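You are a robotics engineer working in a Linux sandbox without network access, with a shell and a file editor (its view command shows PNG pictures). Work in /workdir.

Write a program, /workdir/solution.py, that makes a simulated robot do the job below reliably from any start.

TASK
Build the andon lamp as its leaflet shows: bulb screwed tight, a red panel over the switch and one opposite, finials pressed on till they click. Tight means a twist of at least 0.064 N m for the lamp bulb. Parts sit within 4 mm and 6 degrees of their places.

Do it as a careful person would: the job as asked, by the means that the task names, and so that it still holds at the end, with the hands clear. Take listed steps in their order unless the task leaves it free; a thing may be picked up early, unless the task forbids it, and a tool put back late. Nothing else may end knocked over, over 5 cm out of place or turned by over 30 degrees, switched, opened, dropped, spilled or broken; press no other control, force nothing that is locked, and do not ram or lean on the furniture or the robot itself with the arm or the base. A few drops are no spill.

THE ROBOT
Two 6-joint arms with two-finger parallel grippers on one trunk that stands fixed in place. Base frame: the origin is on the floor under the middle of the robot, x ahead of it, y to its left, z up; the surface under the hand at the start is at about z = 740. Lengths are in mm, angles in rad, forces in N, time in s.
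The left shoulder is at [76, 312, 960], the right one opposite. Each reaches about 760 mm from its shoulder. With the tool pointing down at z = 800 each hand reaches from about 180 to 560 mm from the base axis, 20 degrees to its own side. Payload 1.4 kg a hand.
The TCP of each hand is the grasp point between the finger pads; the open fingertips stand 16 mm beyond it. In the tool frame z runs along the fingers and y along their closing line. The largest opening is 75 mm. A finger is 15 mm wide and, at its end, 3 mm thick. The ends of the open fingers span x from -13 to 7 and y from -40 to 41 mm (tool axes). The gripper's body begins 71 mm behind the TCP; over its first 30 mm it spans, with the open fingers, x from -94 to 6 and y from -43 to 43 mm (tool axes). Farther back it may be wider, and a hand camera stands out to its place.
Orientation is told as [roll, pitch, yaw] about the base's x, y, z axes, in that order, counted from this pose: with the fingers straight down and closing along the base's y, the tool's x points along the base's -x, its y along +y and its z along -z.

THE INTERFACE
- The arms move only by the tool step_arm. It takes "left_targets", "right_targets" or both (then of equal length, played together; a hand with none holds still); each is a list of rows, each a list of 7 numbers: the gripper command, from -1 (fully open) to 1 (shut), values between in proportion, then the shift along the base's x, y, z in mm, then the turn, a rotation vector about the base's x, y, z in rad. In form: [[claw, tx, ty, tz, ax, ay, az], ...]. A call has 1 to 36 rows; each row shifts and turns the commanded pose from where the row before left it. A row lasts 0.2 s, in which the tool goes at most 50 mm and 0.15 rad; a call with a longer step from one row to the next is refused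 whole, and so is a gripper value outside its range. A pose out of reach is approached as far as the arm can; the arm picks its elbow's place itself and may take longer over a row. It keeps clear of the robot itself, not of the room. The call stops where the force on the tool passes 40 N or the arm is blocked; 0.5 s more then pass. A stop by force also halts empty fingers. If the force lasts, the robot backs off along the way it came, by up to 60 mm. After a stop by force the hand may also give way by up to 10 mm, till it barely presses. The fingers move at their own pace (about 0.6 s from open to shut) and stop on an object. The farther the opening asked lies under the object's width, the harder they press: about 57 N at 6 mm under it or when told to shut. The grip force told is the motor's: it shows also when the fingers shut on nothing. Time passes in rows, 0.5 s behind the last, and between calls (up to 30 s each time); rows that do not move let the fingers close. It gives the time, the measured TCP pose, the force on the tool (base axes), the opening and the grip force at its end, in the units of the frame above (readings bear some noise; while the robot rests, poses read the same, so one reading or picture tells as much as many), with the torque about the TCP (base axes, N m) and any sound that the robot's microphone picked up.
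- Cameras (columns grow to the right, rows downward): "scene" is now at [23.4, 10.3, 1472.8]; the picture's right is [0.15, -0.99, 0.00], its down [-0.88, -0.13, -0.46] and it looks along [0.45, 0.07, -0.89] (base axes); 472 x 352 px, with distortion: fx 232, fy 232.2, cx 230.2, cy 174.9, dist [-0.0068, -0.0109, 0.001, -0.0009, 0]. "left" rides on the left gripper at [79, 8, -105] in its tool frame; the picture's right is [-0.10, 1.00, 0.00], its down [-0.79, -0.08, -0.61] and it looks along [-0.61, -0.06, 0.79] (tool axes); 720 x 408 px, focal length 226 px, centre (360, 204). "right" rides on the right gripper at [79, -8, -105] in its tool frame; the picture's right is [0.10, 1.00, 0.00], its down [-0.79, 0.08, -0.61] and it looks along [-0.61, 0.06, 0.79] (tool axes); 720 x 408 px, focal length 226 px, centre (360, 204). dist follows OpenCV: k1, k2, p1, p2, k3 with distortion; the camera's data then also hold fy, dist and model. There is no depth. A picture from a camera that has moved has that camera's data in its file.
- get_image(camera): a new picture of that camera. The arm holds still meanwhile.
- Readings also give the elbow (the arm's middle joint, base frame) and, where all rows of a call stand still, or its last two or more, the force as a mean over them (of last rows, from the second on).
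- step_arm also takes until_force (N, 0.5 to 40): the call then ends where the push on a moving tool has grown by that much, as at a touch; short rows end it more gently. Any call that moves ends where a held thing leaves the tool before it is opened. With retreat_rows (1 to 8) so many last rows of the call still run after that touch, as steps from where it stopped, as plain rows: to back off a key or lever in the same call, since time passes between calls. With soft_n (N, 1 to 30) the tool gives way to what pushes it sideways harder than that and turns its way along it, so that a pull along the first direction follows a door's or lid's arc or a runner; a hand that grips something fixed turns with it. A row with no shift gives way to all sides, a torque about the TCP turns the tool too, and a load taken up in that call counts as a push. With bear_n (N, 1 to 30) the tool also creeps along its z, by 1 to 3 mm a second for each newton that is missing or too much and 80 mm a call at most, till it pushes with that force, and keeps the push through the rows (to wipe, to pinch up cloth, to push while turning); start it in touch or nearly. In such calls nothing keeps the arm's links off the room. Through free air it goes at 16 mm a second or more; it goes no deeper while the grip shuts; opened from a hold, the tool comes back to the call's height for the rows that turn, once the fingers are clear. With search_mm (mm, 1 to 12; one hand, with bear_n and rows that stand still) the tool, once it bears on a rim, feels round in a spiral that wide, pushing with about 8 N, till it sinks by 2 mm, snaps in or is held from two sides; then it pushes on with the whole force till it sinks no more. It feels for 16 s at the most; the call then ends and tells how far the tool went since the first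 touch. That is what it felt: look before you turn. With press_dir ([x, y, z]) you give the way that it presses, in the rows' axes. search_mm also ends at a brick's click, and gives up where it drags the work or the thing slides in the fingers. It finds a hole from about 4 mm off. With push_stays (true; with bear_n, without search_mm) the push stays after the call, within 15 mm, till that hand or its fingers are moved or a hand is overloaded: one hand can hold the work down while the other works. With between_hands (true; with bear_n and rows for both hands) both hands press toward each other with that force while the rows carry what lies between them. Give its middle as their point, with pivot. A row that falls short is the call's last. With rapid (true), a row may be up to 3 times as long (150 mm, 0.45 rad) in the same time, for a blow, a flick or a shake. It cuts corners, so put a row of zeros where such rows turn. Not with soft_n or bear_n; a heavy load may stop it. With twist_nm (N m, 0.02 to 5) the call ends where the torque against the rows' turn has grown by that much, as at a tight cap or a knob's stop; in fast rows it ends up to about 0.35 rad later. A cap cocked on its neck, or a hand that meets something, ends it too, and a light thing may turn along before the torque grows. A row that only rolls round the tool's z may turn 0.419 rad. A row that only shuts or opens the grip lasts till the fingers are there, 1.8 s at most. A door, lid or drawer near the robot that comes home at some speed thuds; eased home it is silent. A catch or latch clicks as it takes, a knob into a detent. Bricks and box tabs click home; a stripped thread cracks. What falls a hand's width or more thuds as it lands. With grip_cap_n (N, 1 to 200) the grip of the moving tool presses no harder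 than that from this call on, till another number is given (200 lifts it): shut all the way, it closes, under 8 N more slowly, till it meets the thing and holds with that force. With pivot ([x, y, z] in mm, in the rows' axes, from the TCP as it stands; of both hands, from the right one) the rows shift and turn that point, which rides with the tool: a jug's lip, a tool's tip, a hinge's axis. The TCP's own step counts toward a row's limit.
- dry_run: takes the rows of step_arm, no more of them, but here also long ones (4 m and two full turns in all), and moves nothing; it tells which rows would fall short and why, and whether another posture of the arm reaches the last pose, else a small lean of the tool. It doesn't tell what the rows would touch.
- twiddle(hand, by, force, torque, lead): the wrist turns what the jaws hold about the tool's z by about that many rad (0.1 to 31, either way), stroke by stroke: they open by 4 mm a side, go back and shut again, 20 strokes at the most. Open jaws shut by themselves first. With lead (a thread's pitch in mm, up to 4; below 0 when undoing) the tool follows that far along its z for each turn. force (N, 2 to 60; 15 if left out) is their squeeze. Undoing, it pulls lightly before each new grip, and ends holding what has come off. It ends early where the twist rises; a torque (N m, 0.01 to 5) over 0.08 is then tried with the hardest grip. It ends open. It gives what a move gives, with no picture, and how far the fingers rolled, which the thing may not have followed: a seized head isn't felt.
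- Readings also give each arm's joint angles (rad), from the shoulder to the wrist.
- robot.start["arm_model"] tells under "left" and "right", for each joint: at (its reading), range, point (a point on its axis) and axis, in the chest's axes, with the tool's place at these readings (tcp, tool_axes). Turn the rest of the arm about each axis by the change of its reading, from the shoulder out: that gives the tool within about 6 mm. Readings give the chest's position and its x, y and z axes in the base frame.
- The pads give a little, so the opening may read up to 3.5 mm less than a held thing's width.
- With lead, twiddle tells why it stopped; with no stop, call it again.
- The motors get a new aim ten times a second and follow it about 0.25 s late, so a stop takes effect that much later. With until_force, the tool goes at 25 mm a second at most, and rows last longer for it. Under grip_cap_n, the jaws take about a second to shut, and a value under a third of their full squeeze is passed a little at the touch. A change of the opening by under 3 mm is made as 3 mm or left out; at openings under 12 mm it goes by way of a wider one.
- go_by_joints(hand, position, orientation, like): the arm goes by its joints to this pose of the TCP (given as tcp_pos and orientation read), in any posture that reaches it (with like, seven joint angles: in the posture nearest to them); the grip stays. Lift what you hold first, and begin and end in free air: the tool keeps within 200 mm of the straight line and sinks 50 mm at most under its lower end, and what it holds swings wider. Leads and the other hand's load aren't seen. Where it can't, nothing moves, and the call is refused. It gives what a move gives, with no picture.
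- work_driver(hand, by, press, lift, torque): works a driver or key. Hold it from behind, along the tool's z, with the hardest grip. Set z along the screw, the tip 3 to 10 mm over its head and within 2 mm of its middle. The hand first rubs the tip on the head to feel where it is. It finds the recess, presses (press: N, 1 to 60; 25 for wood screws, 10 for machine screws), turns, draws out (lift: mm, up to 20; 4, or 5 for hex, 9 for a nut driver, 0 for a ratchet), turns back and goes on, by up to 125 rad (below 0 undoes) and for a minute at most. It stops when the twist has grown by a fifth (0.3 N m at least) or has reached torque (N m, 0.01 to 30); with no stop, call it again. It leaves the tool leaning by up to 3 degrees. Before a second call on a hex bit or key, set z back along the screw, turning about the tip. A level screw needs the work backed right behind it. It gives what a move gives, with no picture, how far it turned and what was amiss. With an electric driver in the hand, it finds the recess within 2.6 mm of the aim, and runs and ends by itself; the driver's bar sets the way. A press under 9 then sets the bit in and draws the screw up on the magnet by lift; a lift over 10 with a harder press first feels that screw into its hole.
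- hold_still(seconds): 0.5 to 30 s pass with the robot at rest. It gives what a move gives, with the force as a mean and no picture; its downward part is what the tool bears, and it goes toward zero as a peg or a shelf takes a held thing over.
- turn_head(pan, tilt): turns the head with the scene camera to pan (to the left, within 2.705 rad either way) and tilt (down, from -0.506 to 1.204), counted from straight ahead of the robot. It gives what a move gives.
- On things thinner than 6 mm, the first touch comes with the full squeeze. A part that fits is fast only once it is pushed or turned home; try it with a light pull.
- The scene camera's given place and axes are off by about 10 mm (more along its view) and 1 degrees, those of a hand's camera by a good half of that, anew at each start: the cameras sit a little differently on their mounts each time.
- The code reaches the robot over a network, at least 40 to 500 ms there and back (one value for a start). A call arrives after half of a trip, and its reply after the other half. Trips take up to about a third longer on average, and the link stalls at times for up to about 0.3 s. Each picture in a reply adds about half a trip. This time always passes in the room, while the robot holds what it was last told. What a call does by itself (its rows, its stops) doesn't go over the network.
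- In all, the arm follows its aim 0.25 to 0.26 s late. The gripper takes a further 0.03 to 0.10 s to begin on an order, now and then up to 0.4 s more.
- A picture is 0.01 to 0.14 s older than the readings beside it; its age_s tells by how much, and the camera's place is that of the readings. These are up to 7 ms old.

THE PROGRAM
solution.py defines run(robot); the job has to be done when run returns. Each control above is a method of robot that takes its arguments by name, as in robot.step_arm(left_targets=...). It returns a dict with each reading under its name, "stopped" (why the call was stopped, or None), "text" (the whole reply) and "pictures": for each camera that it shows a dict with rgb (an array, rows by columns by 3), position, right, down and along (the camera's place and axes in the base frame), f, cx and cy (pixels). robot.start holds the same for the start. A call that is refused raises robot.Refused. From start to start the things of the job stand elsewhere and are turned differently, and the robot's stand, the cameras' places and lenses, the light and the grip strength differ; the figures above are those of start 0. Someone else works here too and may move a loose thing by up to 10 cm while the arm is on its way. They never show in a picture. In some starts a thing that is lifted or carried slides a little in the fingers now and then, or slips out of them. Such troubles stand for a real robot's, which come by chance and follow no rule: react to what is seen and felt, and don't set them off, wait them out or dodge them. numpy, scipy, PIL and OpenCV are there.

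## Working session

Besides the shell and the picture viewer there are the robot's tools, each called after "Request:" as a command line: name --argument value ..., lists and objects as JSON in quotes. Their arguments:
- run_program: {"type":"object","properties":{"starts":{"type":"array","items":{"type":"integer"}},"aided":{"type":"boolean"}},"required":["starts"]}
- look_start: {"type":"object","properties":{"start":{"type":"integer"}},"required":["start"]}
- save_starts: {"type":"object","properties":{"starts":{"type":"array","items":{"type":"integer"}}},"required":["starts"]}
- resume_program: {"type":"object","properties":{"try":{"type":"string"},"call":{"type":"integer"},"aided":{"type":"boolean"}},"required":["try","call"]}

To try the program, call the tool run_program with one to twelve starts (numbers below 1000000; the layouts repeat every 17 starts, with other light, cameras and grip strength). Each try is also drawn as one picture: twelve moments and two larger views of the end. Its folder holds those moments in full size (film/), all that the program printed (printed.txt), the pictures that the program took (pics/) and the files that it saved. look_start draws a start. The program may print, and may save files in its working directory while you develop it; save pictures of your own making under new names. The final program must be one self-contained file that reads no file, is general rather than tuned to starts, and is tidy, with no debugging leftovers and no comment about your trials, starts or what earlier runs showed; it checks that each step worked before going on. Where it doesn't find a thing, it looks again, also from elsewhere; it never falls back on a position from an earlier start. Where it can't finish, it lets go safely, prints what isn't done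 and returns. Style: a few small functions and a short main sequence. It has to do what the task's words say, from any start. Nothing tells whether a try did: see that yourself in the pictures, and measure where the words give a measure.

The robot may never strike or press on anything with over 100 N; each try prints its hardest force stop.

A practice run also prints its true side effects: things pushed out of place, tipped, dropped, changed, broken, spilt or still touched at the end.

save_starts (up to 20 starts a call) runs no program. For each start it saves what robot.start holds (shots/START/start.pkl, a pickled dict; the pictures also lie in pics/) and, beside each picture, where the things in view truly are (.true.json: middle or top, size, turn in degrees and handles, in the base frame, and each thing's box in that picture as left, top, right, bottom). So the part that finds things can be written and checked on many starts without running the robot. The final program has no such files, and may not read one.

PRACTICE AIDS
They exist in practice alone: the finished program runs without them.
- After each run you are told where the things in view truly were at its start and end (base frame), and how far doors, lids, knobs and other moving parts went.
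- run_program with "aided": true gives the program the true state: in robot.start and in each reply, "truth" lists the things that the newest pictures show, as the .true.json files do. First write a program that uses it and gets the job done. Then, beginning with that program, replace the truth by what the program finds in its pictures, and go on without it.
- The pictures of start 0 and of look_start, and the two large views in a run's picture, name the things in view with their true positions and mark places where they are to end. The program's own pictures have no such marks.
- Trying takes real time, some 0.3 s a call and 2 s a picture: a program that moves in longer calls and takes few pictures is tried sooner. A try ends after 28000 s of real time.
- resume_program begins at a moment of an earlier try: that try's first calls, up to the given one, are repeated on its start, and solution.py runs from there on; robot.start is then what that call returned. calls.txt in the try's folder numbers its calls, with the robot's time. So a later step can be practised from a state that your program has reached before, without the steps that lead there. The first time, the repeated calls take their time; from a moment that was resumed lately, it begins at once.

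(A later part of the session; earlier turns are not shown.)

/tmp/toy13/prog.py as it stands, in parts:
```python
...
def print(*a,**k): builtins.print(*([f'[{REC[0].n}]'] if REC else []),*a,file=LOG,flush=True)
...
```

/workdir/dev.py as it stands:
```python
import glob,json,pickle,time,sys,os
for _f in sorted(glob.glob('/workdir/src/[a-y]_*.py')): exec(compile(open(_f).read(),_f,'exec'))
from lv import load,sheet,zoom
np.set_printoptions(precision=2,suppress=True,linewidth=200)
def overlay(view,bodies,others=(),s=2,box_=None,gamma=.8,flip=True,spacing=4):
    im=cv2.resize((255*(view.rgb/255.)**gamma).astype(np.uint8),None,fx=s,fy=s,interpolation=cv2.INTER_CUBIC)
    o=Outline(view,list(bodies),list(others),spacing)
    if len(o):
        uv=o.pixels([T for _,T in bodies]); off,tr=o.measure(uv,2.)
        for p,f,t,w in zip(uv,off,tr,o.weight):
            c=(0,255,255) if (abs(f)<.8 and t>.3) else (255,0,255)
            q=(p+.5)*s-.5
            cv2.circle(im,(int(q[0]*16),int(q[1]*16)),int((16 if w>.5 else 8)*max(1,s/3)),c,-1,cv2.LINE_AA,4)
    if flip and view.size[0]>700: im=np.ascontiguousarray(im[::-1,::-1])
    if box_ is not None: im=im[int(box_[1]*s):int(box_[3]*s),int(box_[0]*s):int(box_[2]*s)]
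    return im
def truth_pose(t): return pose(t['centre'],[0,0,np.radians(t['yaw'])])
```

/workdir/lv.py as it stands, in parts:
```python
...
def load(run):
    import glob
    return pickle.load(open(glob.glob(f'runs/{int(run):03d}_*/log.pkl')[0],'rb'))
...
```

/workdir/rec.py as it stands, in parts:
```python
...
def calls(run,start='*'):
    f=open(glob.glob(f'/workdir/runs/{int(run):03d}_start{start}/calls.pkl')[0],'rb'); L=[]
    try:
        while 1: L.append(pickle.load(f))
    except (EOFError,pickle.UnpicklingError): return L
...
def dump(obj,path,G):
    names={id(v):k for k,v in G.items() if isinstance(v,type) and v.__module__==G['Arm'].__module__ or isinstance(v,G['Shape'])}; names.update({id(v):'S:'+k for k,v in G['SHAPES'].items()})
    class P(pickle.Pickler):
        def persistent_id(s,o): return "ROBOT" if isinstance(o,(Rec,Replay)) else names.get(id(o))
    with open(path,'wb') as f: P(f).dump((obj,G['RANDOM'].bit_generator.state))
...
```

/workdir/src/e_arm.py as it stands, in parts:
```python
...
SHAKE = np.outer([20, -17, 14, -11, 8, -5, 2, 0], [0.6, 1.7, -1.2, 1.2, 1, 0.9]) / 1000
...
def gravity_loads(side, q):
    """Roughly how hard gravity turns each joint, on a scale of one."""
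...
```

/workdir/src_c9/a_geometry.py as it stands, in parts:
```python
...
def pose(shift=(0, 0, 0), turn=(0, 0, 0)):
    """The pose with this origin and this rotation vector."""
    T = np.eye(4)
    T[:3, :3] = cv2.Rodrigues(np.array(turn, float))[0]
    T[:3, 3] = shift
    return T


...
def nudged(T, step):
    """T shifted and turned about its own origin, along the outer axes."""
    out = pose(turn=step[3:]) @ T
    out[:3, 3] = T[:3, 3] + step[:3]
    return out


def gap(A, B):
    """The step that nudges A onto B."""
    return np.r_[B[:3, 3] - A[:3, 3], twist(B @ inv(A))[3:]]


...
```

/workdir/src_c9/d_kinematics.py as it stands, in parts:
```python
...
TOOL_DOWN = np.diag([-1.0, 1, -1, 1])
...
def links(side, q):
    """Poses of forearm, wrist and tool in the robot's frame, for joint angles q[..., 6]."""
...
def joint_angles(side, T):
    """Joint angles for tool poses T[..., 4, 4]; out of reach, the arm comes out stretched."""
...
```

```bash
cd /workdir; for s in 81 91 93 69 84 86 94 80; do echo "--- $s"; grep -E "MOVE|TRIAL|FIXED|STUCK|setback" runs/026_start$s/log.txt | sed -e 's/  */ /g' | cut -c1-200 | awk '/MOVE/{f=1} f'; done
```

```text
--- 81
[126] MOVE left 5.1 [-16. 0. 38.] [54.5 0.5 97.8] 45.0
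[141] TRIAL C 1 0 0 0 BAD foot [ 3.2 2.5 -0.8] rot [ -2. -20. 2.] F [-6. 1. 0.1] near [-1.2 -0.2 -0.8] err [-0.3 -1.3 0.5] then [ 0.2 -0.2 1.5] J4 1.27
[151] TRIAL B -1 0 0 0 OK foot [-2.2 -1.6 -8.5] rot [1. 2. 1.] F [-4.4 0.5 -2.6] near [ 1.4 -0.9 -2.1] err [ 0.3 -1.5 -0. ] then [-0.6 -0.9 1.2] J4 1.25
[161] TRIAL C 1 2 2 0 BAD foot [ 6.9 4.8 -1. ] rot [ -8. -25. 6.] F [-3.7 1.3 2.1] near [ 1.1 -0.6 0.6] err [ 0.3 0.7 -0.6] then [1.2 2.1 0.7] J4 1.24
[171] TRIAL B 1 -2 -2 0 OK foot [ -3.3 2. -12. ] rot [19. 4. -1.] F [ 0.9 -0.8 0. ] near [ 1.3 0.8 -5.1] err [-0.1 0.1 0. ] then [-0.6 0.2 -0.3] J4 1.24
[181] TRIAL C 1 0 2 -6 OK foot [ -1.6 0.3 -17.1] rot [-9. 8. -3.] F [-0.6 -0.3 -0.3] near [-1.7 0.3 -2.1] err [0.4 0.6 0.2] then [-0.3 0.2 0.9] J4 1.21
[191] TRIAL B 1 0 0 2 OK foot [ -2.7 1. -15.6] rot [ 9. 16. 0.] F [-2. 0. -1.2] near [ 0.2 1.9 -4.7] err [ 0.1 -0.1 -0.6] then [ 0.2 0.6 -0.7] J4 1.23
[201] TRIAL C 1 0 3.5 0 OK foot [ -2.7 -0.8 -18.6] rot [-18. 12. -1.] F [-0.9 -0.3 0.8] near [1.7 0.1 6.7] err [-0.6 0.2 -0.8] then [-0.4 1.2 0.3] J4 1.17
[210] TRIAL B 1 0 -3.5 0 BAD foot [ 1. 2.7 -2.5] rot [ 27. -12. 3.] F [ 3.7 -1.3 3.6] near [ 1.1 0.9 -0.9] err [-0. -0.4 0.1] then [ 0.3 -0.3 0.2] J4 1.27
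[222] TRIAL C 1 3.5 0 0 BAD foot [ 7.6 4.9 -2.9] rot [ 11. -21. 9.] F [-1.6 1.3 1.5] near [-0.5 0.9 -2.2] err [-0.2 0.5 -0.3] then [0.3 2.1 1.6] J4 1.25
[232] TRIAL B 1 -3.5 0 0 BAD foot [-5.4 3.6 -4.5] rot [ 7. -4. 3.] F [-5.1 1.2 -2.1] near [ 0.1 -0.5 -5.3] err [-0.2 1. 1.6] then [0.3 2. 2.2] J4 1.23
[242] TRIAL C -1 2 -2 0 BAD foot [ 9.5 -9.5 0.1] rot [-14. -36. -15.] F [-3.4 -0.4 -1.1] near [-3.1 0.3 0.2] err [-0.4 1.5 1.3] then [-0.6 0.8 2.7] J4 1.24
[251] TRIAL B -1 -2 2 0 OK foot [-0.9 -2.8 -9. ] rot [-15. -1. -3.] F [2.1 0.1 1.2] near [-0.5 -0.3 2.1] err [-0.2 1. 1.4] then [-0.4 0. 1.7] J4 1.21
[261] TRIAL C 1 6.5 0 0 BAD foot [10.5 4.2 -4.7] rot [ 8. -10. 4.] F [4.7 0. 5.9] near [5.1 0.4 0.2] err [0.5 2. 2.3] then [0.9 4. 2.4] J4 1.30
[271] TRIAL B 1 0 0 0 BAD foot [-1.3 3.7 -5.3] rot [ 9. -0. 5.] F [ 0.1 -0.5 3.2] near [-0.6 -0.5 0.9] err [0.1 1.9 1.4] then [1.2 3.9 3. ] J4 1.25
[277] FIXED (array([0.4, 2.4, 1.5]), -89.0, 5)
[280] TRIAL C 1 -6.5 0 0 BAD foot [-5.3 6.1 -3. ] rot [ 10. -16. 14.] F [-3.1 1. 1.1] near [ 1.2 -0.3 0.5] err [0.4 2.4 1.5] then [1.1 2.2 2.7] J4 1.12
[290] TRIAL B 1 0 0 0 BAD foot [-2.8 4.1 -1.3] rot [10. -6. 5.] F [-4.2 0. -0.1] near [-1.2 0.4 -2.6] err [ 0.2 -0.4 -0.4] then [-0.1 0.7 1. ] J4 1.16
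--- 91
[126] MOVE left 4.4 [-16. 0. 38.] [54.3 0.3 97.8] 45.0
[138] FIXED (array([-0.2, -2.4, 0.9]), -90.0, 1)
[142] TRIAL B 1 0 0 0 OK foot [ -1. 1.3 -12.8] rot [11. 11. -4.] F [ 1.8 -1.3 1.4] near [ 1.9 -0.8 6.9] err [-0.2 -2.4 0.9] then [-0.3 -0.9 1.5] J4 1.26
[152] TRIAL C -1 0 0 0 BAD foot [-6.4 6. -5.1] rot [ 17. -2. -37.] F [ 7. -1.6 6.5] near [ 23.8 -10.1 13.8] err [-0.3 0. 1.5] then [ 1.2 -1.1 2.8] J4 1.28
[164] TRIAL B 1 2 2 0 BAD foot [ 1.4 -0.7 -5.1] rot [-14. -0. 2.] F [2.4 0. 2.7] near [-21.3 -1.7 -2.5] err [0. 0.6 0.7] then [-0.3 0.2 1.8] J4 1.21
[174] TRIAL C 1 -2 -2 0 BAD foot [-2.9 7.8 -5.4] rot [29. 7. 11.] F [ 3.5 -1.2 7.3] near [-1. -1.8 5. ] err [0.6 0.4 1.9] then [0.3 1.8 2.1] J4 1.24
[184] TRIAL B 1 0 2 -6 BAD foot [ 3.1 -3.9 -5.7] rot [-32. -21. -0.] F [-1.7 -0.1 1.9] near [2.5 0.9 2. ] err [-0.3 0.7 1.5] then [1. 1.8 3.4] J4 1.14
[194] TRIAL C 1 0 0 2 OK foot [ 2.2 7.4 -6.2] rot [ 20. -10. 8.] F [-0.1 0.8 1.9] near [ 2.4 -1.8 6.6] err [-0.1 0.8 1.9] then [1.3 2.8 2.9] J4 1.22
[204] TRIAL B 1 0 3.5 0 OK foot [-0.4 -2.5 -6. ] rot [-37. -9. 4.] F [-3.3 1. -0.4] near [ 0.6 -1.5 5. ] err [-0.1 1.1 1.3] then [1.7 1.4 3.8] J4 1.14
[215] TRIAL C 1 0 -3.5 0 OK foot [-2.2 10.1 -6.8] rot [45. 5. 8.] F [-2.4 0.7 -0.4] near [-0.6 0.4 -1.3] err [-0.1 1.8 1.2] then [0.6 1.7 3.6] J4 1.26
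[225] FIXED (array([-0.4, 4.1, 5.6]), -89.0, 10)
[229] TRIAL B 1 3.5 0 0 OK foot [ 2.1 19.1 -27.7] rot [72. 33. 40.] F [ 2.7 -0.5 5.4] near [-0.3 -4.3 4.6] err [-0.4 4.1 5.6] then [ 0.5 15.2 18.6] J4 1.07
[233] STUCK
[237] FIXED (array([-1.7, 17.8, 18.5]), -87.0, 35)
[241] TRIAL C 1 -3.5 0 0 OK foot [-0.2 7.2 -9.1] rot [14. 3. 17.] F [ 0.1 0.2 -0.3] near [1.8 1.5 1. ] err [-1.7 17.8 18.5] then [0.4 8.2 5.8] J4 0.24
[247] FIXED (array([-1.8, 5.8, 5.3]), -87.0, 9)
[251] TRIAL B -1 2 -2 0 OK foot [ -1.6 5. -15.1] rot [27. 22. 7.] F [-3.6 0.6 -1.7] near [ 2.1 -1.5 2. ] err [-1.8 5.8 5.3] then [-2.5 -0. 2.8] J4 -0.19
[261] TRIAL C -1 -2 2 0 BAD foot [-5.7 -4. -3. ] rot [-19. -3. -18.] F [ 2.7 -1. 2.6] near [ 1.7 -0.9 -0.9] err [-1.5 0.7 2.6] then [-2.1 0.8 2.7] J4 -0.26
[270] TRIAL B 1 6.5 0 0 OK foot [ 4.8 4.9 -17.2] rot [14. 22. 18.] F [ 2.1 0.3 -0.9] near [-1.1 -0.6 0.4] err [-1.2 1. 2.2] then [-0.7 3.2 1.9] J4 -0.18
[280] TRIAL C 1 0 0 0 OK foot [ -0. 5. -13.1] rot [16. 14. 16.] F [-1.3 0.3 -0.9] near [ 0.2 -0.9 -1.8] err [-1.5 0.6 2.6] then [-0.5 2.3 2.8] J4 -0.11
[292] TRIAL B 1 -6.5 0 0 OK foot [ -9.3 5.1 -14.4] rot [21. 28. 15.] F [-0.8 -0.1 -1. ] near [ 1.7 -0.2 1.7] err [-1.3 1.3 1.7] then [-0.3 3.2 2.1] J4 0.17
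[301] TRIAL C 1 0 0 0 OK foot [ -2.1 5.4 -15.5] rot [21. 26. 17.] F [-0.6 0.6 0.2] near [ 0.1 -0.4 -0.5] err [-1.4 1.9 1.9] then [0.1 3.6 2.3] J4 0.14
--- 93
[183] MOVE right 9.2 [ 0. 0. 38.] [ 25.9 -0.4 117.8] 70.0
[197] TRIAL C 1 0 0 0 OK foot [ -2.9 -4.9 -12.1] rot [-16. 12. -6.] F [1.6 0. 0.2] near [-0.9 1.3 -0.4] err [-0.9 0.7 -1. ] then [ 0. -0.4 -0.2] J4 0.39
[203] TRIAL B -1 0 0 0 SETBACK out of the right arm's reach
[212] TRIAL C 1 2 2 0 BAD foot [ 3.8 -0.1 -2.9] rot [23. -4. -3.] F [-2.5 -2.6 0.6] near [-0.3 -0.4 -2.9] err [ 0.4 -0.6 1.6] then [ 1.2 -1.2 1.7] J4 0.35
[222] TRIAL B 1 -2 -2 0 OK foot [ -3.9 -6.3 -15.5] rot [-33. 15. -8.] F [ 1.5 1.4 -0.1] near [ 1. -0.6 0.9] err [-0. 0.5 0.8] then [0.2 0.1 1.2] J4 0.43
[232] TRIAL C 1 0 2 -6 BAD foot [ 3.5 -0.6 -4.2] rot [ 23. -14. -7.] F [-5.2 -4.2 -0.2] near [ 0.4 -0.4 1.1] err [-0.4 0. 1.6] then [ 1.9 -1.2 2.9] J4 0.33
[242] TRIAL B 1 0 0 2 OK foot [ -1.3 -7.1 -14.1] rot [-22. 21. -13.] F [-7.6 -4. -2.7] near [-0.7 0.2 0.8] err [-0.5 1.6 0.6] then [0.9 0.1 0.9] J4 0.41
[248] FIXED (array([-1.6, 2.2, 1. ]), -92.0, 2)
[251] TRIAL C 1 0 3.5 0 OK foot [ -1.8 -1.6 -17.7] rot [ 13. 19. -13.] F [-2.6 -1.9 -1.6] near [ 1.2 -0. 1. ] err [-1.6 2.2 1. ] then [ 0.8 -1.5 1.4] J4 0.46
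[260] TRIAL B 1 0 -3.5 0 BAD foot [ 2.4 -4.9 -3.9] rot [-28. -4. -5.] F [-6.3 -4.2 -0.6] near [-0.3 -0.7 -2. ] err [-1.1 0.4 0.7] then [-1.1 0.1 1.6] J4 0.70
[261] setback: out of the right arm's reach
[261] MOVE right inf [0. 0. 0.] [26.9 0. 97.8] 67.0
[270] TRIAL C 1 3.5 0 0 BAD foot [ 5.9 -5.4 -3.2] rot [ -5. -3. -14.] F [-0.3 -0.8 1. ] near [ 0.2 -0.1 -1.1] err [ 0.5 -1.7 1.2] then [ 1.7 -4.1 1.9] J4 0.62
[280] TRIAL B 1 -3.5 0 0 BAD foot [-4. 1. -3.3] rot [ 9. 0. -3.] F [-4. -2.3 0.3] near [-0.9 -0.6 1.4] err [-0.5 -1.9 1.4] then [ 0.6 -3.7 2. ] J4 0.54
[286] FIXED (array([-0.2, -3.3, 1.2]), -91.0, 4)
--- 69
[230] MOVE right 6.3 [32. 0. 38.] [27.2 0.9 97.8] 55.0
[245] TRIAL C 1 0 0 0 OK foot [-3.3 -3. -7. ] rot [-14. 5. -1.] F [-2.7 -1.4 -1. ] near [0.7 0.3 0.7] err [-1.4 -0.7 -1.8] then [ 2.7 -0.9 0.7] J4 0.90
[255] TRIAL B -1 0 0 0 BAD foot [ 5.4 6.7 -1.1] rot [ 23. -29. 9.] F [-2. -0.3 0.1] near [ -6.2 -3.2 -17. ] err [-0.5 0.9 0.4] then [-0.1 2.9 1.9] J4 0.84
[265] TRIAL C 1 2 2 0 BAD foot [ 5. -2.1 -0.9] rot [ 13. -17. -10.] F [4.2 0.9 2.9] near [-0.2 -0.6 0.4] err [-1.3 1.2 0.2] then [ 1.3 -1. 1.6] J4 0.86
[275] TRIAL B 1 -2 -2 0 BAD foot [-2.4 -4.9 -2.9] rot [-23. -5. -5.] F [-7.3 -2.9 -1.7] near [-0.9 0.2 0.3] err [-0.6 1.1 -0.4] then [1.2 1.1 1.6] J4 0.90
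[284] TRIAL C 1 0 2 -6 OK foot [ 4. -0.3 -16.1] rot [ 9. -15. -5.] F [-0.8 -0.7 -0.6] near [ 0.4 0.3 -1.2] err [-0.3 1.5 0.2] then [ 2.6 -0.2 1.8] J4 0.77
[293] TRIAL B 1 0 0 2 BAD foot [ 0.6 -4.1 -2.6] rot [-7. -4. -7.] F [-5.1 -2. -2.1] near [-0.6 -0.1 0.4] err [-0.7 1.5 -0.3] then [ 1.5 -0.1 2.3] J4 0.87
[303] TRIAL C 1 0 3.5 0 OK foot [ -3.1 0.2 -12.6] rot [18. 8. 0.] F [-5.6 -1.1 -2.1] near [-0.2 -1. 1.5] err [-0.9 1.4 0.3] then [0.5 1. 1.4] J4 0.80
[314] TRIAL B 1 0 -3.5 0 BAD foot [ 2.2 -3.4 -3.5] rot [-24. -10. -2.] F [-2.1 -1.2 0.5] near [-1.3 0.6 0.5] err [-0.7 1.1 0. ] then [1.1 1. 1.2] J4 0.90
[324] TRIAL C 1 3.5 0 0 OK foot [ 2.6 -3.7 -15.3] rot [-17. 9. -8.] F [7.6 3.1 2.3] near [0.3 0.2 0.9] err [-0.2 1.6 -0.5] then [0.7 0.4 0. ] J4 0.85
[330] FIXED (array([-0.5, 2.1, -0. ]), -91.0, 2)
[333] TRIAL B 1 -3.5 0 0 BAD foot [-1.8 -4.6 -5.8] rot [-10. -5. -8.] F [-2.3 -0.6 -0.1] near [-0.4 0.1 0. ] err [-0.5 2.1 -0. ] then [ 0.3 -0.9 2.5] J4 0.93
[339] TRIAL C -1 2 -2 0 SETBACK out of the right arm's reach
[345] FIXED (array([-2.3, -2.9, 1. ]), -91.0, 5)
[349] TRIAL B -1 -2 2 0 OK foot [ -5.1 1.2 -16.2] rot [ 7. 15. 1.] F [-0.9 0.5 -1.1] near [ 0. -0.8 -5.2] err [-2.3 -2.9 1. ] then [1.3 2.9 0.9] J4 0.72
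[355] FIXED (array([-0.1, 2.7, 0.9]), -91.0, 2)
[359] TRIAL C 1 6.5 0 0 BAD foot [ 7.8 -5.3 -5.7] rot [-14. -7. -12.] F [6.2 1.7 2.8] near [ 0.4 -0. 1.9] err [-0.1 2.7 0.9] then [-0.6 -3. 2.4] J4 0.98
[362] setback: the right arm was stopped: stopped in row 4 (right hand): the force on the tool passed its limit at 40 N (the readings are from after the stop); the commanded pose is now the measured o
[362] MOVE right 5.6 [0. 0. 0.] [26.3 -0.5 97.8] 51.0
[369] TRIAL B 1 0 0 0 OK foot [-1.2 -5.4 -7.5] rot [-13. 2. -8.] F [-5.7 -2.9 -1.8] near [-0.5 0.2 0.4] err [-0.8 -1.2 2.8] then [ 1.1 -2.1 5.2] J4 0.92
[377] FIXED (array([-0.9, -2.3, 3.8]), -92.0, 7)
--- 84
[161] MOVE left 5.6 [32. 0. 53.] [10.1 3.2 97.8] 30.0
[176] TRIAL C 1 0 0 0 OK foot [ -0.5 2.8 -12.2] rot [13. 4. -3.] F [-3. -0.2 -1.9] near [-0.2 0.3 -2.5] err [ 0.1 1. -0. ] then [ 0.2 1.1 -0.1] J4 1.36
[186] TRIAL B -1 0 0 0 OK foot [ -4.6 0.1 -13.5] rot [ 5. 21. -2.] F [ 0.2 -0.3 -0.6] near [ 2.2 -0.8 -0.7] err [ 0.7 0.9 -0.4] then [ 0.4 -0.9 0.2] J4 1.37
[196] TRIAL C 1 2 2 0 OK foot [ -0.2 3.2 -12.6] rot [ 2. 12. 3.] F [-1.3 0.4 -0.5] near [0.4 0. 0.8] err [ 0.3 0.5 -0.7] then [0.8 0.8 0.3] J4 1.36
[205] TRIAL B 1 -2 -2 0 OK foot [ -3.6 4. -12.4] rot [24. 9. -0.] F [-0.9 -0.4 -1.6] near [-0. 0.1 -2.9] err [ 0.6 0.8 -0.9] then [1.2 1.3 0.1] J4 1.36
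[214] TRIAL C 1 0 2 -6 BAD foot [ 1.7 -6.4 -2.6] rot [-45. -21. 0.] F [-3.5 1.1 2.3] near [ 0.4 -0.3 2.8] err [ 0.8 0.5 -0.4] then [0.9 2.2 1.4] J4 1.32
[224] TRIAL B 1 0 0 2 OK foot [ -2. 2.9 -10.1] rot [10. 11. 0.] F [0.1 0.1 0.2] near [0.6 1. 2.2] err [ 0.3 0.9 -0.6] then [ 0.4 1.7 -0.2] J4 1.37
[233] TRIAL C 1 0 3.5 0 OK foot [ -1.5 1.1 -11.9] rot [-15. 6. 3.] F [2.1 0.1 0.7] near [ 0.9 0.4 -0.6] err [ 0.9 0.6 -1.1] then [ 0.5 1.9 -0.4] J4 1.34
[243] TRIAL B 1 0 -3.5 0 OK foot [ -2.6 4.4 -11.4] rot [38. 13. -3.] F [-6.1 -0.1 -3.1] near [-0.2 -0.1 -0.4] err [ 0.4 1.2 -0.8] then [1.1 1. 0.1] J4 1.38
[252] TRIAL C 1 3.5 0 0 BAD foot [ 7.4 7.3 -1.2] rot [ 18. -22. 1.] F [-1.9 1.2 2.4] near [-0.8 -0.1 -0.4] err [ 0.7 0.5 -0.1] then [0.5 3.4 0.9] J4 1.38
[258] FIXED (array([ 0.4, 2.2, -0.5]), 93.0, 1)
[261] TRIAL B 1 -3.5 0 0 BAD foot [-3.7 -1.9 -0.5] rot [-17. -6. 4.] F [0.5 0. 2.7] near [ 0.6 -0.1 -0.1] err [ 0.4 2.2 -0.5] then [ 1.4 1.6 -0.8] J4 1.33
[270] TRIAL C -1 2 -2 0 BAD foot [ 5.6 -8.4 -0.6] rot [-18. -20. -9.] F [-0.2 -0.9 2.5] near [0.2 0.9 1.7] err [ 0.6 -0.6 -1.1] then [-0. -2.9 0.3] J4 1.32
[279] TRIAL B -1 -2 2 0 BAD foot [-1.2 -5.4 -1.7] rot [-36. -9. 0.] F [-0.7 -0.2 1.8] near [ 0.3 -0.6 -0.5] err [ 0.2 -0.7 -1.6] then [ 0.3 -0.4 -0.6] J4 1.30
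[288] TRIAL C 1 6.5 0 0 BAD foot [ 7.8 -0.1 0. ] rot [-10. -16. 3.] F [ 0.8 -0.1 2.3] near [ 0.1 -0.1 -2.6] err [ 0.7 -0.4 -1.7] then [ 1.2 0.4 -0.3] J4 1.34
[297] TRIAL B 1 0 0 0 OK foot [-1.1 3.5 -8.1] rot [13. 0. -1.] F [ 1.4 0. -0.2] near [-1.1 -0.1 -2.1] err [ 0.6 -1.3 -0.2] then [ 1.4 1.1 -1.2] J4 1.32
[306] TRIAL C 1 -6.5 0 0 BAD foot [-5.8 -1.3 -0.4] rot [-19. -8. 1.] F [2.3 1.2 4.8] near [ 0.1 -0.7 -1. ] err [ 1. -0.6 -1.8] then [ 0.7 0.7 -0.8] J4 1.31
[315] TRIAL B 1 0 0 0 OK foot [ -1.8 2.1 -10.7] rot [13. 7. -6.] F [-1.4 -0.3 -1.3] near [0.3 0.7 0.8] err [ 0.3 -0.4 -2. ] then [ 0.6 -0.1 -1.5] J4 1.33
--- 86
[166] MOVE right 4.9 [-16. 0. 53.] [20.1 -2.8 97.8] 50.0
[181] TRIAL B 1 0 0 0 OK foot [ -3.3 -4.3 -13.5] rot [-13. 17. -5.] F [6.4 2.2 1.4] near [ 3.2 -0.1 -0.7] err [-0.5 -0.5 -1.8] then [ 0.7 0.3 -0.8] J4 1.04
[190] TRIAL C -1 0 0 0 OK foot [-2.8 -0.7 -8.4] rot [-6. 4. 6.] F [-1.6 -0.2 -1.3] near [ 0.8 -0.1 -0.9] err [-0.7 1.3 0. ] then [0.1 1.5 0.1] J4 1.05
[204] TRIAL B 1 2 2 0 BAD foot [6.7 2.1 0.3] rot [ 23. -21. -5.] F [2.4 0.1 4. ] near [-0.5 -0.7 0.5] err [-1.5 -0.2 -2.3] then [ 1.4 -1.2 0.4] J4 1.02
[214] TRIAL C 1 -2 -2 0 BAD foot [-1. -0.9 -1.6] rot [-14. -14. 0.] F [-0.7 0.3 0.4] near [-1.6 -1.4 -5. ] err [-0.8 -1.3 -1.8] then [ 1.7 -0.7 0.3] J4 1.05
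[223] TRIAL B 1 0 2 -6 OK foot [ -2.5 -1.5 -16.3] rot [ 8. 9. -3.] F [-3.5 -1. -2.2] near [-0.2 -1.4 -0.9] err [-0.6 -0.9 -1.8] then [ 1.2 -0.6 -0. ] J4 0.98
[232] TRIAL C 1 0 0 2 BAD foot [ 5.5 -7.6 -1. ] rot [ -7. -25. -14.] F [-0.8 -1. 0.6] near [-0.1 0.3 -1.6] err [-0.9 -0.6 -1.9] then [ 2.1 -2.7 0.7] J4 1.01
[244] TRIAL B 1 0 3.5 0 BAD foot [ 5. 4.8 -1.1] rot [ 42. -12. -8.] F [0.3 0.2 2.7] near [ 0.1 -0.5 9.4] err [-0.6 0.4 -1.9] then [ 2.2 -1.4 0.8] J4 0.96
[253] TRIAL C 1 0 -3.5 0 OK foot [ 0.1 -4.2 -8.3] rot [-36. -3. 4.] F [1.5 0.9 0.9] near [ 0.5 -0.2 -0.9] err [ 0.1 -0.7 -1.8] then [ 0.5 0.9 -0.9] J4 1.06
[263] TRIAL B 1 3.5 0 0 OK foot [ -1.4 -2.2 -17.8] rot [-13. 19. 4.] F [-4.1 -0.9 -3.5] near [ 2.4 -1.1 1.3] err [-0.1 -0.5 -0.9] then [ 1.1 -0.3 -0.5] J4 1.01
[273] TRIAL C 1 -3.5 0 0 OK foot [ -3.5 -1.8 -14.5] rot [-10. 2. 2.] F [-7.3 -1.8 -3.6] near [-0.9 -0.3 3.6] err [ 0.2 -0.6 -1.2] then [ 2.5 -1.3 0.2] J4 0.96
[283] TRIAL B -1 2 -2 0 BAD foot [-15.7 -9.8 -5.3] rot [-46. 36. -1.] F [2.5 1.9 1.4] near [11.7 2.4 2. ] err [ 0.8 -0.8 -0.2] then [ 0.6 0.8 -0.9] J4 1.09
[293] TRIAL C -1 -2 2 0 BAD foot [ 0.9 9.2 -0.9] rot [ 43. -17. 9.] F [-0.4 -0.5 2.3] near [-1.8 -3.2 -5.9] err [ 0.4 -0.7 0.4] then [1.4 0.3 0.6] J4 0.93
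[302] TRIAL B 1 6.5 0 0 OK foot [ 4.9 -3.3 -14.4] rot [-9. 12. -2.] F [-1.4 1. -0.4] near [-1.2 0.5 0.5] err [ 0.2 0.7 -0.5] then [0. 1.4 0.1] J4 1.02
[311] TRIAL C 1 0 0 0 OK foot [ -1.1 -2.7 -16.8] rot [-10. 16. -3.] F [3.3 0.8 2.7] near [-0.3 -0.7 -0.5] err [-0.1 0.8 -1.5] then [ 2.1 -0.3 -0.5] J4 0.98
[321] TRIAL B 1 -6.5 0 0 BAD foot [-4.9 -0.2 -0.3] rot [ 9. -16. -6.] F [-0.1 -0.1 2.9] near [-0.3 2. 4.3] err [ 0.7 0.6 -0.4] then [ 2.3 -0.8 1. ] J4 0.94
[331] TRIAL C 1 0 0 0 OK foot [ -0.6 -2.9 -13.1] rot [-11. 9. -2.] F [ 1.5 0. -0.3] near [ 0.8 -0.6 3.3] err [ 0.3 0.5 -0.9] then [ 0.9 0.7 -1.2] J4 1.00
--- 94
[165] MOVE right 7.9 [32. 0. 53.] [15.6 2.9 97.8] 65.0
[172] setback: the fingers do not get round the red panel
[176] MOVE right 8.4 [ 0. 0. 53.] [ 15.6 2.4 117.8] 65.0
[190] TRIAL B 1 0 0 0 OK foot [ -2. -5.3 -16.3] rot [-18. 14. -9.] F [2.6 1.9 0.6] near [1.1 0.9 1.1] err [-0.5 0.2 -0.1] then [-0.2 0.6 0.1] J4 0.64
[200] TRIAL C -1 0 0 0 BAD foot [ 6.5 8.1 -0.6] rot [ 26. -28. 17.] F [7. 3.4 5.5] near [-2. 0.3 -4.4] err [-0.2 -0. -0.2] then [-1.8 1.2 1.4] J4 0.63
[210] TRIAL B 1 2 2 0 BAD foot [ 3.2 1.3 -1.3] rot [27. -9. -1.] F [ 0.1 -0.8 1.3] near [-0.2 1.6 -1.8] err [-1.2 0.3 -0.5] then [ 1. -1.4 1. ] J4 0.59
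[219] TRIAL C 1 -2 -2 0 OK foot [ -0.6 -4.1 -11.8] rot [-23. 1. -4.] F [4.1 1.6 1.4] near [-0.8 -0.8 -0.7] err [-0.8 0.6 -0.3] then [ 0.1 -1.1 0.6] J4 0.66
[229] TRIAL B 1 0 2 -6 BAD foot [ 3.6 3.8 -2.5] rot [ 40. -21. 5.] F [-0.5 -0.6 2.8] near [2.1 0.5 0.9] err [-0.5 -0.2 0.3] then [ 1.4 -1.1 2.2] J4 0.54
[243] TRIAL C 1 0 0 2 OK foot [-3.4 -5. -8.5] rot [-18. 15. -4.] F [-3. -0.3 -1.5] near [-0.1 -0.7 -0.1] err [-1.9 1.4 0.7] then [-0.6 0.3 1.2] J4 0.68
[253] TRIAL B 1 0 3.5 0 OK foot [ -4.6 -1.2 -10. ] rot [15. 23. -5.] F [-7.9 -3.2 -3.1] near [1.6 1. 1.1] err [-1.8 0.6 0.2] then [0.2 0.6 1.7] J4 0.59
[263] TRIAL C 1 0 -3.5 0 BAD foot [ 8.2 -6.1 -2.1] rot [-20. -18. -8.] F [ 0.6 -1.1 3.3] near [-0.5 1. 6.3] err [-1.4 0. 0.4] then [ 0.2 -1.5 1.8] J4 0.73
[277] TRIAL B 1 3.5 0 0 BAD foot [ 7.7 -2.1 -1.1] rot [ -2. -12. -14.] F [-3. -2.1 -0.2] near [-0.8 0.1 -2.2] err [-1.7 0.9 -0.1] then [ 0.4 -1. 1.8] J4 0.68
[287] TRIAL C 1 -3.5 0 0 OK foot [ -3.6 -4.4 -11.9] rot [-18. 7. -12.] F [1.9 1.5 1.1] near [ 0. 0. -1.] err [-0.8 0.3 -0.5] then [ 0.4 -0.3 0.6] J4 0.63
[293] TRIAL B -1 2 -2 0 SETBACK out of the right arm's reach
[303] TRIAL C -1 -2 2 0 BAD foot [ 0.6 5.9 -2.2] rot [ 38. -12. 15.] F [5.1 1.5 4.8] near [-1.7 -0.5 3.6] err [-1.7 -0.1 -1. ] then [ 0.4 -0.9 1. ] J4 0.58
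[313] TRIAL B 1 6.5 0 0 BAD foot [ 7.2 -3.4 -1.1] rot [ 0. -10. -7.] F [-2.5 -1.5 -0.6] near [-0.3 0.7 -1.4] err [-1.7 1. 0. ] then [ 0.8 -1.9 1.8] J4 0.68
[323] TRIAL C 1 0 0 0 OK foot [ -1.2 -5.1 -14.7] rot [-21. 13. -10.] F [1.6 1.5 0.2] near [ 0.8 -1.1 2.3] err [-0.3 -1.6 -0.8] then [-0.1 -0.7 0.4] J4 0.66
[333] TRIAL B 1 -6.5 0 0 BAD foot [-8.6 -0.2 -0.5] rot [8. 5. 2.] F [6. 2.2 3.8] near [ 1.4 0.4 -2.6] err [-0.6 -0.3 -0.2] then [ 0.7 -0.9 1.2] J4 0.63
[347] TRIAL C 1 0 0 0 OK foot [ -4. -6. -12.2] rot [-16. 15. -2.] F [-8.5 -3.6 -3.9] near [0.7 2. 1.3] err [-0.1 -1.1 1.8] then [-0.1 0. 1.9] J4 0.69
--- 80
[218] MOVE left 4.9 [16. 0. 53.] [24.4 3. 97.8] 50.0
[234] TRIAL C 1 0 0 0 OK foot [-2.7 4.7 -9. ] rot [15. 3. 7.] F [-5. 1. -2.1] near [-0.5 -0.8 -3.4] err [-0.4 -0.9 -1.2] then [ 2.1 -0.6 1.7] J4 1.05
[244] TRIAL B -1 0 0 0 OK foot [ -2.2 2. -19.2] rot [17. 18. -0.] F [ 3.8 -1.3 1.3] near [ 2.3 -0.2 9.2] err [ 0.7 -0.6 -0. ] then [-0.9 -1.2 -0. ] J4 1.05
[253] TRIAL C 1 2 2 0 OK foot [ -0.7 0.9 -11. ] rot [-6. 4. 2.] F [-3.6 1.1 -2.9] near [-0.7 0.4 -0.4] err [ 0.1 1.1 -0.7] then [ 1.3 1.6 -0.3] J4 1.02
[263] TRIAL B 1 -2 -2 0 OK foot [ -2.4 3. -12.7] rot [23. 2. -1.] F [ 7. -2.1 2.2] near [-2.3 0.8 -4. ] err [ 0.5 1.4 -0.4] then [ 0.1 0.4 -1.6] J4 1.04
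[273] TRIAL C 1 0 2 -6 OK foot [ -2.5 0.5 -15. ] rot [-6. 5. 2.] F [-3.9 0.5 -1.7] near [ 1. 1.1 -7.4] err [ 0. 1. -1.2] then [1.4 0.7 0.7] J4 0.98
[283] TRIAL B 1 0 0 2 OK foot [ -1.6 1.1 -15.1] rot [14. 17. 4.] F [-4.2 1.3 -2.9] near [ 0.4 -0.2 9.2] err [ 0.5 1. -0.7] then [-0.2 0.4 -0.2] J4 1.04
[293] TRIAL C 1 0 3.5 0 OK foot [ -4.1 2. -12.5] rot [-14. 9. -3.] F [-5.3 0. -1.7] near [ 1.7 -1.3 -2. ] err [-0.2 1. -0.5] then [0.6 0.6 0.2] J4 0.99
[303] TRIAL B 1 0 -3.5 0 BAD foot [ 5.2 5.4 -1.8] rot [ 29. -20. 4.] F [-3.8 1.8 -1.7] near [-2.7 1.4 2.4] err [ 0.2 0.7 -0.6] then [0.9 1.8 0.5] J4 1.09
[313] TRIAL C 1 3.5 0 0 BAD foot [ 9.1 5. -1. ] rot [ 6. -17. 10.] F [2.9 0.2 4.1] near [-1.4 0.7 -7.2] err [-0. 1.3 -1.2] then [1.1 3.3 0.7] J4 1.06
[322] TRIAL B 1 -3.5 0 0 OK foot [ -3.2 0.3 -12.4] rot [ 6. -2. 3.] F [-1.7 0. -1.7] near [-1.1 1.3 -0.8] err [ 0.2 1.1 -1.2] then [0.8 0.5 0.1] J4 0.98
[328] TRIAL C -1 2 -2 0 SETBACK out of the left arm's reach
[340] TRIAL B -1 -2 2 0 OK foot [ -2.3 0.2 -22.6] rot [-5. 20. -5.] F [ 7.2 -1.6 2. ] near [ 1.4 -1. 5.7] err [ 0.1 1.4 -1.4] then [-0.8 0.9 -1.7] J4 0.98
[346] FIXED (array([-0.2, 2.2, -1.2]), -84.0, 3)
[349] TRIAL C 1 6.5 0 0 BAD foot [ 9.7 -1.3 0.1] rot [-12. -13. 2.] F [ 1.7 -0.2 4. ] near [ 1.3 0.4 -2. ] err [-0.2 2.2 -1.2] then [1.2 1.3 0.6] J4 0.99
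[358] TRIAL B 1 0 0 0 OK foot [ -2.1 3.8 -17.1] rot [14. 17. 6.] F [-7.4 1.1 -4.3] near [-0.5 1.1 -1.5] err [-0.5 -0.3 -0.1] then [ 0.4 -0.4 0.9] J4 0.95
[368] TRIAL C 1 -6.5 0 0 OK foot [ -4.7 4.2 -11. ] rot [15. -7. 5.] F [-1.4 -0.6 -1.1] near [-0.3 0.9 1.6] err [ 0.1 -0.1 0. ] then [1.5 0.5 0.7] J4 0.93
[378] TRIAL B 1 0 0 0 OK foot [-1.3 3.2 -9.8] rot [11. 4. 1.] F [-0.2 -0.1 -0.4] near [ 1.2 0.4 -2.3] err [ 0.4 -0.4 -0.5] then [1.2 0.5 0.5] J4 0.98
```

```bash
cd /workdir && cat rec.py | head -40; cat > t67.py <<'E'
"""residual of joints against the robot's own command, after each call"""
from dbg import *
import pickle
rows=[]
for run,ss in ((25,[80,81,82,83,84,85,86,90,91,93,94,96]),(26,[81,91,93,69,84,86,94,80])):
  for s in ss:
    C=rec.calls(run,s); cmd={}
    def tool(r,n): return pose(r[n+'_tcp_pos'],Rotation.from_euler('xyz',r[n+'_orientation']).as_rotvec())@TOOL_DOWN
    for n in('left','right'): cmd[n]=tool(C[0][2],n)
    epoch={'left':0,'right':0}
    for u,(f,k,r) in enumerate(C):
        if f!='step_arm' or 'left_tcp_pos' not in r: continue
        n='left' if 'left_targets' in k else 'right'; side=1 if n=='left' else -1; R=np.array(k[n+'_targets']); Q=[joint_angles(side,cmd[n])]
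        for row in R: cmd[n]=nudged(cmd[n],row[1:]); Q.append(joint_angles(side,cmd[n]))
        Q=np.array(Q); T=tool(r,n); q=joint_angles(side,T)
        if r['stopped'] or 'out of reach' in r['text']: cmd[n]=T; epoch[n]+=1; continue
        d=np.diff(Q,axis=0)
        kind='plain'
        if len(R)>=9 and abs(Q[-8]-Q[-1]-SHAKE[0]).max()<.004: kind='shake'
        elif len(R)>=6 and (d[-5:-1,1]*d[-4:,1]<0).all(): kind='feel'
        elif abs(d).max()<1e-5: kind='still'
        rows.append((run,s,u,side,epoch[n],kind,q,Q[-1],Q[max(-len(Q),-12)],r[n+'_grip_width'],r[n+'_gripper_force'],np.array(r[n+'_ft_force'])))
    del C
pickle.dump(rows,open('/tmp/resid.pkl','wb'))
E
OMP_NUM_THREADS=1 python t67.py; cat > t68.py <<'E'
from dev import *
import pickle
np.set_printoptions(precision=1,suppress=True,linewidth=200)
R=pickle.load(open('/tmp/resid.pkl','rb'))
for key in sorted({(r[0],r[1],r[3]) for r in R})[:24]:
    S=[r for r in R if (r[0],r[1],r[3])==key and r[5]=='shake' and r[4]==0]
    if len(S)<15: continue
    e=np.array([r[6]-r[7] for r in S])*1e3
    print(key,len(S),'median',np.median(e,0),'mad',1.48*np.median(abs(e-np.median(e,0)),0))
E
python t68.py
```

```text
import pickle,glob,copy,time,traceback,numpy as np,cv2
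def strip(r):
    r=dict(r)
    if r.get('pictures'): r['pictures']={c:{**p,'rgb':cv2.imencode('.png',p['rgb'],[cv2.IMWRITE_PNG_COMPRESSION,1])[1]} for c,p in r['pictures'].items()}
    return r
def unstrip(r):
    r=dict(r)
    if r.get('pictures'): r['pictures']={c:{**p,'rgb':cv2.imdecode(p['rgb'],1)} for c,p in r['pictures'].items()}
    return r
class Rec:
    def __init__(s,robot):
        s.r=robot; s.start=robot.start; s.Refused=robot.Refused; s.f=open('calls.pkl','wb'); s.n=0; s.put('start',{},robot.start); s.truth=robot.start.get('truth')
    def put(s,name,k,r): pickle.dump((name,k,strip(r)),s.f); s.f.flush()
    def __getattr__(s,name):
        def call(**k):
            r=getattr(s.r,name)(**k); s.n+=1; s.put(name,k,r); s.truth=r.get('truth',s.truth); return r
        return call
def calls(run,start='*'):
    f=open(glob.glob(f'/workdir/runs/{int(run):03d}_start{start}/calls.pkl')[0],'rb'); L=[]
    try:
        while 1: L.append(pickle.load(f))
    except (EOFError,pickle.UnpicklingError): return L
class End(BaseException): pass
class Replay:
    class Refused(Exception): pass
    def __init__(s,run,upto=1e9): s.L=calls(run); s.start=unstrip(s.L[0][2]); s.n=0; s.upto=upto; s.truth=s.start.get('truth')
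    def __getattr__(s,name):
        def call(**k):
            if s.n>=s.upto or s.n+1>=len(s.L): raise End()
            s.n+=1; nm,kk,r=s.L[s.n]; assert nm==name,(s.n,nm,name); s.truth=r.get('truth',s.truth); return unstrip(r)
        return call
def dump(obj,path,G):
    names={id(v):k for k,v in G.items() if isinstance(v,type) and v.__module__==G['Arm'].__module__ or isinstance(v,G['Shape'])}; names.update({id(v):'S:'+k for k,v in G['SHAPES'].items()})
    class P(pickle.Pickler):
        def persistent_id(s,o): return "ROBOT" if isinstance(o,(Rec,Replay)) else names.get(id(o))
    with open(path,'wb') as f: P(f).dump((obj,G['RANDOM'].bit_generator.state))
def restore(path,G,robot):
    class U(pickle.Unpickler):
        def persistent_load(s,n): return robot if n=='ROBOT' else G['SHAPES'][n[2:]] if n[:2]=='S:' else G[n]
    obj,G['RANDOM'].bit_generator.state=U(open(path,'rb')).load(); return obj
(25, 80, -1) 86 median [-2.4  6.4  1.6 -2.7  0.  -2. ] mad [1.9 4.8 6.5 6.3 2.5 3.1]
(25, 80, 1) 33 median [ -0.4   7.6 -12.    8.4   0.8  -1.2] mad [1.4 6.7 9.  7.2 3.7 2.8]
(25, 81, -1) 50 median [ 5.   3.6  2.2 -0.6  6.4  4.3] mad [3.3 5.1 6.2 7.3 5.3 3.9]
(25, 81, 1) 22 median [-0.8 -1.6  6.4  1.3  0.7 -1.9] mad [1.  4.9 6.3 5.  2.4 2.6]
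(25, 82, -1) 65 median [-2.   9.7 -0.7 -2.4  3.5  0.2] mad [2.  8.8 9.8 7.8 3.5 4. ]
(25, 82, 1) 16 median [  2.1   6.2 -10.1   6.4   0.8  -1. ] mad [ 2.2  9.4 16.8 13.2  1.6  2.6]
(25, 83, -1) 36 median [-4.3  9.3 -5.1  6.  -5.  -9.2] mad [1.9 6.5 7.4 8.5 3.6 3.7]
(25, 83, 1) 21 median [-0.6 -3.4 15.  -7.6 -0.1 -4.4] mad [2.5 3.6 3.7 4.1 1.8 4. ]
(25, 84, -1) 31 median [ -4.7  11.7  -1.2 -12.8  -7.6 -12.6] mad [ 2.9  6.6 11.5 17.5  4.1  5.4]
(25, 85, -1) 61 median [  0.1  -1.   19.8 -12.1   1.8  -2. ] mad [ 2.   5.3 12.2  8.2  2.1  2.5]
(25, 85, 1) 16 median [ 0.   1.1  7.6 -2.8  1.4 -1.2] mad [1.8 2.8 8.4 6.2 2.6 2.1]
(25, 86, -1) 57 median [ 4.7 -0.5 14.3 -8.7  6.1  8.4] mad [ 2.2  8.2 12.1 12.6  5.7  4.3]
(25, 86, 1) 32 median [-0.2 11.1 -2.2 -2.1 -0.7 -2.2] mad [1.9 8.3 9.8 6.8 2.2 1.9]
(25, 90, -1) 36 median [-0.5 -0.8  2.8  3.7  1.  -3.5] mad [1.6 3.4 5.5 5.  4.1 2.7]
(25, 90, 1) 48 median [-3.7 12.7 -5.4  1.2 -2.4 -4.5] mad [ 3.5  7.9 11.2  7.7  3.1  3. ]
(25, 91, -1) 70 median [2.1 3.7 2.3 2.3 5.8 5. ] mad [ 4.3  7.7 11.1  7.7  6.6  6.2]
(25, 91, 1) 21 median [-0.1  8.1 -7.2  4.7 -0.1 -0.8] mad [1.5 4.6 3.8 3.1 2.8 3.9]
(25, 93, -1) 43 median [ 1.4  7.  -6.9  2.  -1.3 -3. ] mad [ 2.1  6.1 13.5  6.4  3.9  3.2]
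(25, 93, 1) 41 median [ 1.3  2.   7.8 -7.2 -1.9  0.7] mad [1.2 5.9 9.2 7.1 2.4 2.9]
(25, 94, -1) 44 median [  0.7  16.4 -16.1   3.1  -0.3   3.4] mad [ 2.4 13.7 15.1  4.6  2.4  4.3]
(25, 94, 1) 31 median [-0.5  6.4 -5.1  3.1 -1.4 -1.8] mad [3.  3.3 5.8 5.1 2.  3.1]
(25, 96, -1) 64 median [ 1.6  6.3  1.3 -4.7  1.3  2.6] mad [2.2 4.  6.5 5.9 4.1 2.5]
(25, 96, 1) 16 median [ 0.9 11.4 -9.9  2.4  1.7  1. ] mad [1.3 3.4 3.4 1.5 1.6 2. ]
```

```bash
cd /workdir && cat > t68.py <<'E'
from dev import *
import pickle
np.set_printoptions(precision=1,suppress=True,linewidth=200)
R=pickle.load(open('/tmp/resid.pkl','rb'))
D=[]; last={}
for r in R:
    key=(r[0],r[1],r[3],r[4]); p=last.get(key)
    if p and p[5]=='shake' and r[5]=='shake' and abs(p[6]-r[6]).max()<.25:
        T=lambda q:links(r[3],q)[2]
        g=gap(T(r[7]),T(r[6]))-gap(T(p[7]),T(p[6]))
        D.append(np.r_[gravity_loads(r[3],r[6])[1:4],r[6][2],(r[6]-r[7]-p[6]+p[7])*1e3,g*[1,1,1,1e3,1e3,1e3],r[1]])
    last[key]=r
D=np.array(D); print(len(D))
for lo,hi in((0,.8),(.8,.9),(.9,1),(1,1.1),(1.1,1.2),(1.2,1.3),(1.3,2)):
    S=D[(D[:,0]>=lo)&(D[:,0]<hi)]
    if len(S): print(lo,hi,len(S),'q3 %.2f'%S[:,3].mean(),'mean',S[:,4:10].mean(0),'p68',np.percentile(abs(S[:,4:16]),68,axis=0),'p95',np.percentile(abs(S[:,4:16]),95,axis=0))
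for lo,hi in((0,.5),(.5,.6),(.6,.7),(.7,.9),(.9,1.2),(1.2,3)):
    S=D[(D[:,3]>=lo)&(D[:,3]<hi)]
    if len(S): print('q3',lo,hi,len(S),'load %.2f'%S[:,0].mean(),'p68',np.percentile(abs(S[:,4:16]),68,axis=0),'p95',np.percentile(abs(S[:,4:16]),95,axis=0))
E
python t68.py
```

```text
1338
0 0.8 98 q3 2.28 mean [-0.4 -0.4 -0.6  0.7 -0.5 -0.8] p68 [2.3 3.8 4.4 4.6 2.5 3.4 1.1 0.7 1.  2.4 3.5 2.9] p95 [4.5 9.5 7.5 8.7 4.9 8.5 2.4 1.5 2.7 5.  9.1 6.8]
0.8 0.9 79 q3 1.86 mean [-0.1  0.1 -0.6  0.9  0.2 -0.4] p68 [2.  3.4 3.3 3.9 2.  3.6 0.9 0.7 0.9 2.1 3.4 3. ] p95 [4.  7.  9.1 8.5 3.9 5.5 2.2 1.4 2.  4.4 7.8 5.3]
0.9 1 126 q3 1.63 mean [-0.1  0.3 -0.9  0.7 -0.3 -0.2] p68 [1.8 2.9 4.2 4.  2.6 2.8 0.9 0.6 1.1 2.2 3.7 2.5] p95 [3.3 7.7 8.6 7.  4.9 5.1 1.6 1.4 2.4 5.  7.7 5.4]
1 1.1 296 q3 1.31 mean [ 0.1  0.2  0.2 -0.7 -0.1  0.2] p68 [1.7 4.3 6.8 6.2 2.5 3.2 1.  0.8 1.7 2.9 4.5 2.9] p95 [ 3.6  9.4 15.2 14.   5.5  6.8  2.3  1.8  3.7  6.3 11.   5.6]
1.1 1.2 423 q3 0.95 mean [-0.   0.4 -0.8  0.5 -0.3 -0. ] p68 [ 1.8  7.8 13.   8.2  2.5  3.4  1.   1.   3.1  3.6  7.1  3. ] p95 [ 4.4 16.6 34.1 22.1  6.2  7.7  2.3  2.1  7.3  8.6 16.6  5.8]
1.2 1.3 192 q3 0.94 mean [-0.1  0.9 -1.4  0.3 -0.1  0.1] p68 [ 2.   7.  14.2  9.3  2.6  2.7  1.1  1.   3.4  4.   5.5  2.5] p95 [ 3.8 14.8 29.1 18.8  5.5  6.   2.5  2.2  8.1  9.1 13.4  4.7]
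1.3 2 124 q3 0.90 mean [-0.1  0.4 -2.3  0.3  0.3 -0.2] p68 [ 1.7  5.5 10.8  7.8  2.7  3.   1.2  1.1  3.5  4.6  5.4  2.6] p95 [ 3.  15.8 23.8 16.7  5.4  5.6  3.   2.   7.3  8.4 13.8  5.3]
q3 0 0.5 7 load 1.15 p68 [ 2.3 16.8 42.2 24.2  4.3  4.8  0.8  1.4  5.7  6.9 13.9  3.3] p95 [ 2.7 36.8 70.8 44.2  7.8  6.7  1.6  1.9 11.6  9.4 23.4  4. ]
q3 0.5 0.6 11 load 1.18 p68 [ 1.  15.2 38.5 22.3  3.   3.6  0.7  0.5  3.9  3.8  5.4  2.8] p95 [ 2.3 21.8 60.4 36.8  4.3 10.4  3.9  1.3  7.7  8.1 15.6  6.8]
q3 0.6 0.7 86 load 1.19 p68 [ 2.3  9.8 17.1 10.3  2.7  4.3  1.1  1.1  5.2  4.9 12.   3.4] p95 [ 4.3 23.1 44.  29.4  8.   8.4  2.4  2.4 10.5 14.1 23.3  5.7]
q3 0.7 0.9 327 load 1.21 p68 [ 1.9  7.3 14.8  9.7  2.6  3.3  1.2  1.1  3.5  4.1  7.3  2.8] p95 [ 4.4 15.9 28.5 18.9  5.6  7.5  2.7  2.2  7.8  8.6 16.4  6.3]
q3 0.9 1.2 361 load 1.16 p68 [1.7 5.9 9.4 6.7 2.4 3.  1.  0.9 2.5 3.3 5.3 2.8] p95 [ 3.8 12.4 21.1 15.   5.2  5.6  2.3  1.8  5.4  6.  11.4  5.4]
q3 1.2 3 546 load 0.96 p68 [1.8 3.5 4.7 4.9 2.4 3.1 1.  0.8 1.2 2.5 3.7 2.7] p95 [ 3.8  7.9 11.5 10.1  5.3  6.1  2.1  1.6  3.1  5.6  8.   5.4]
```

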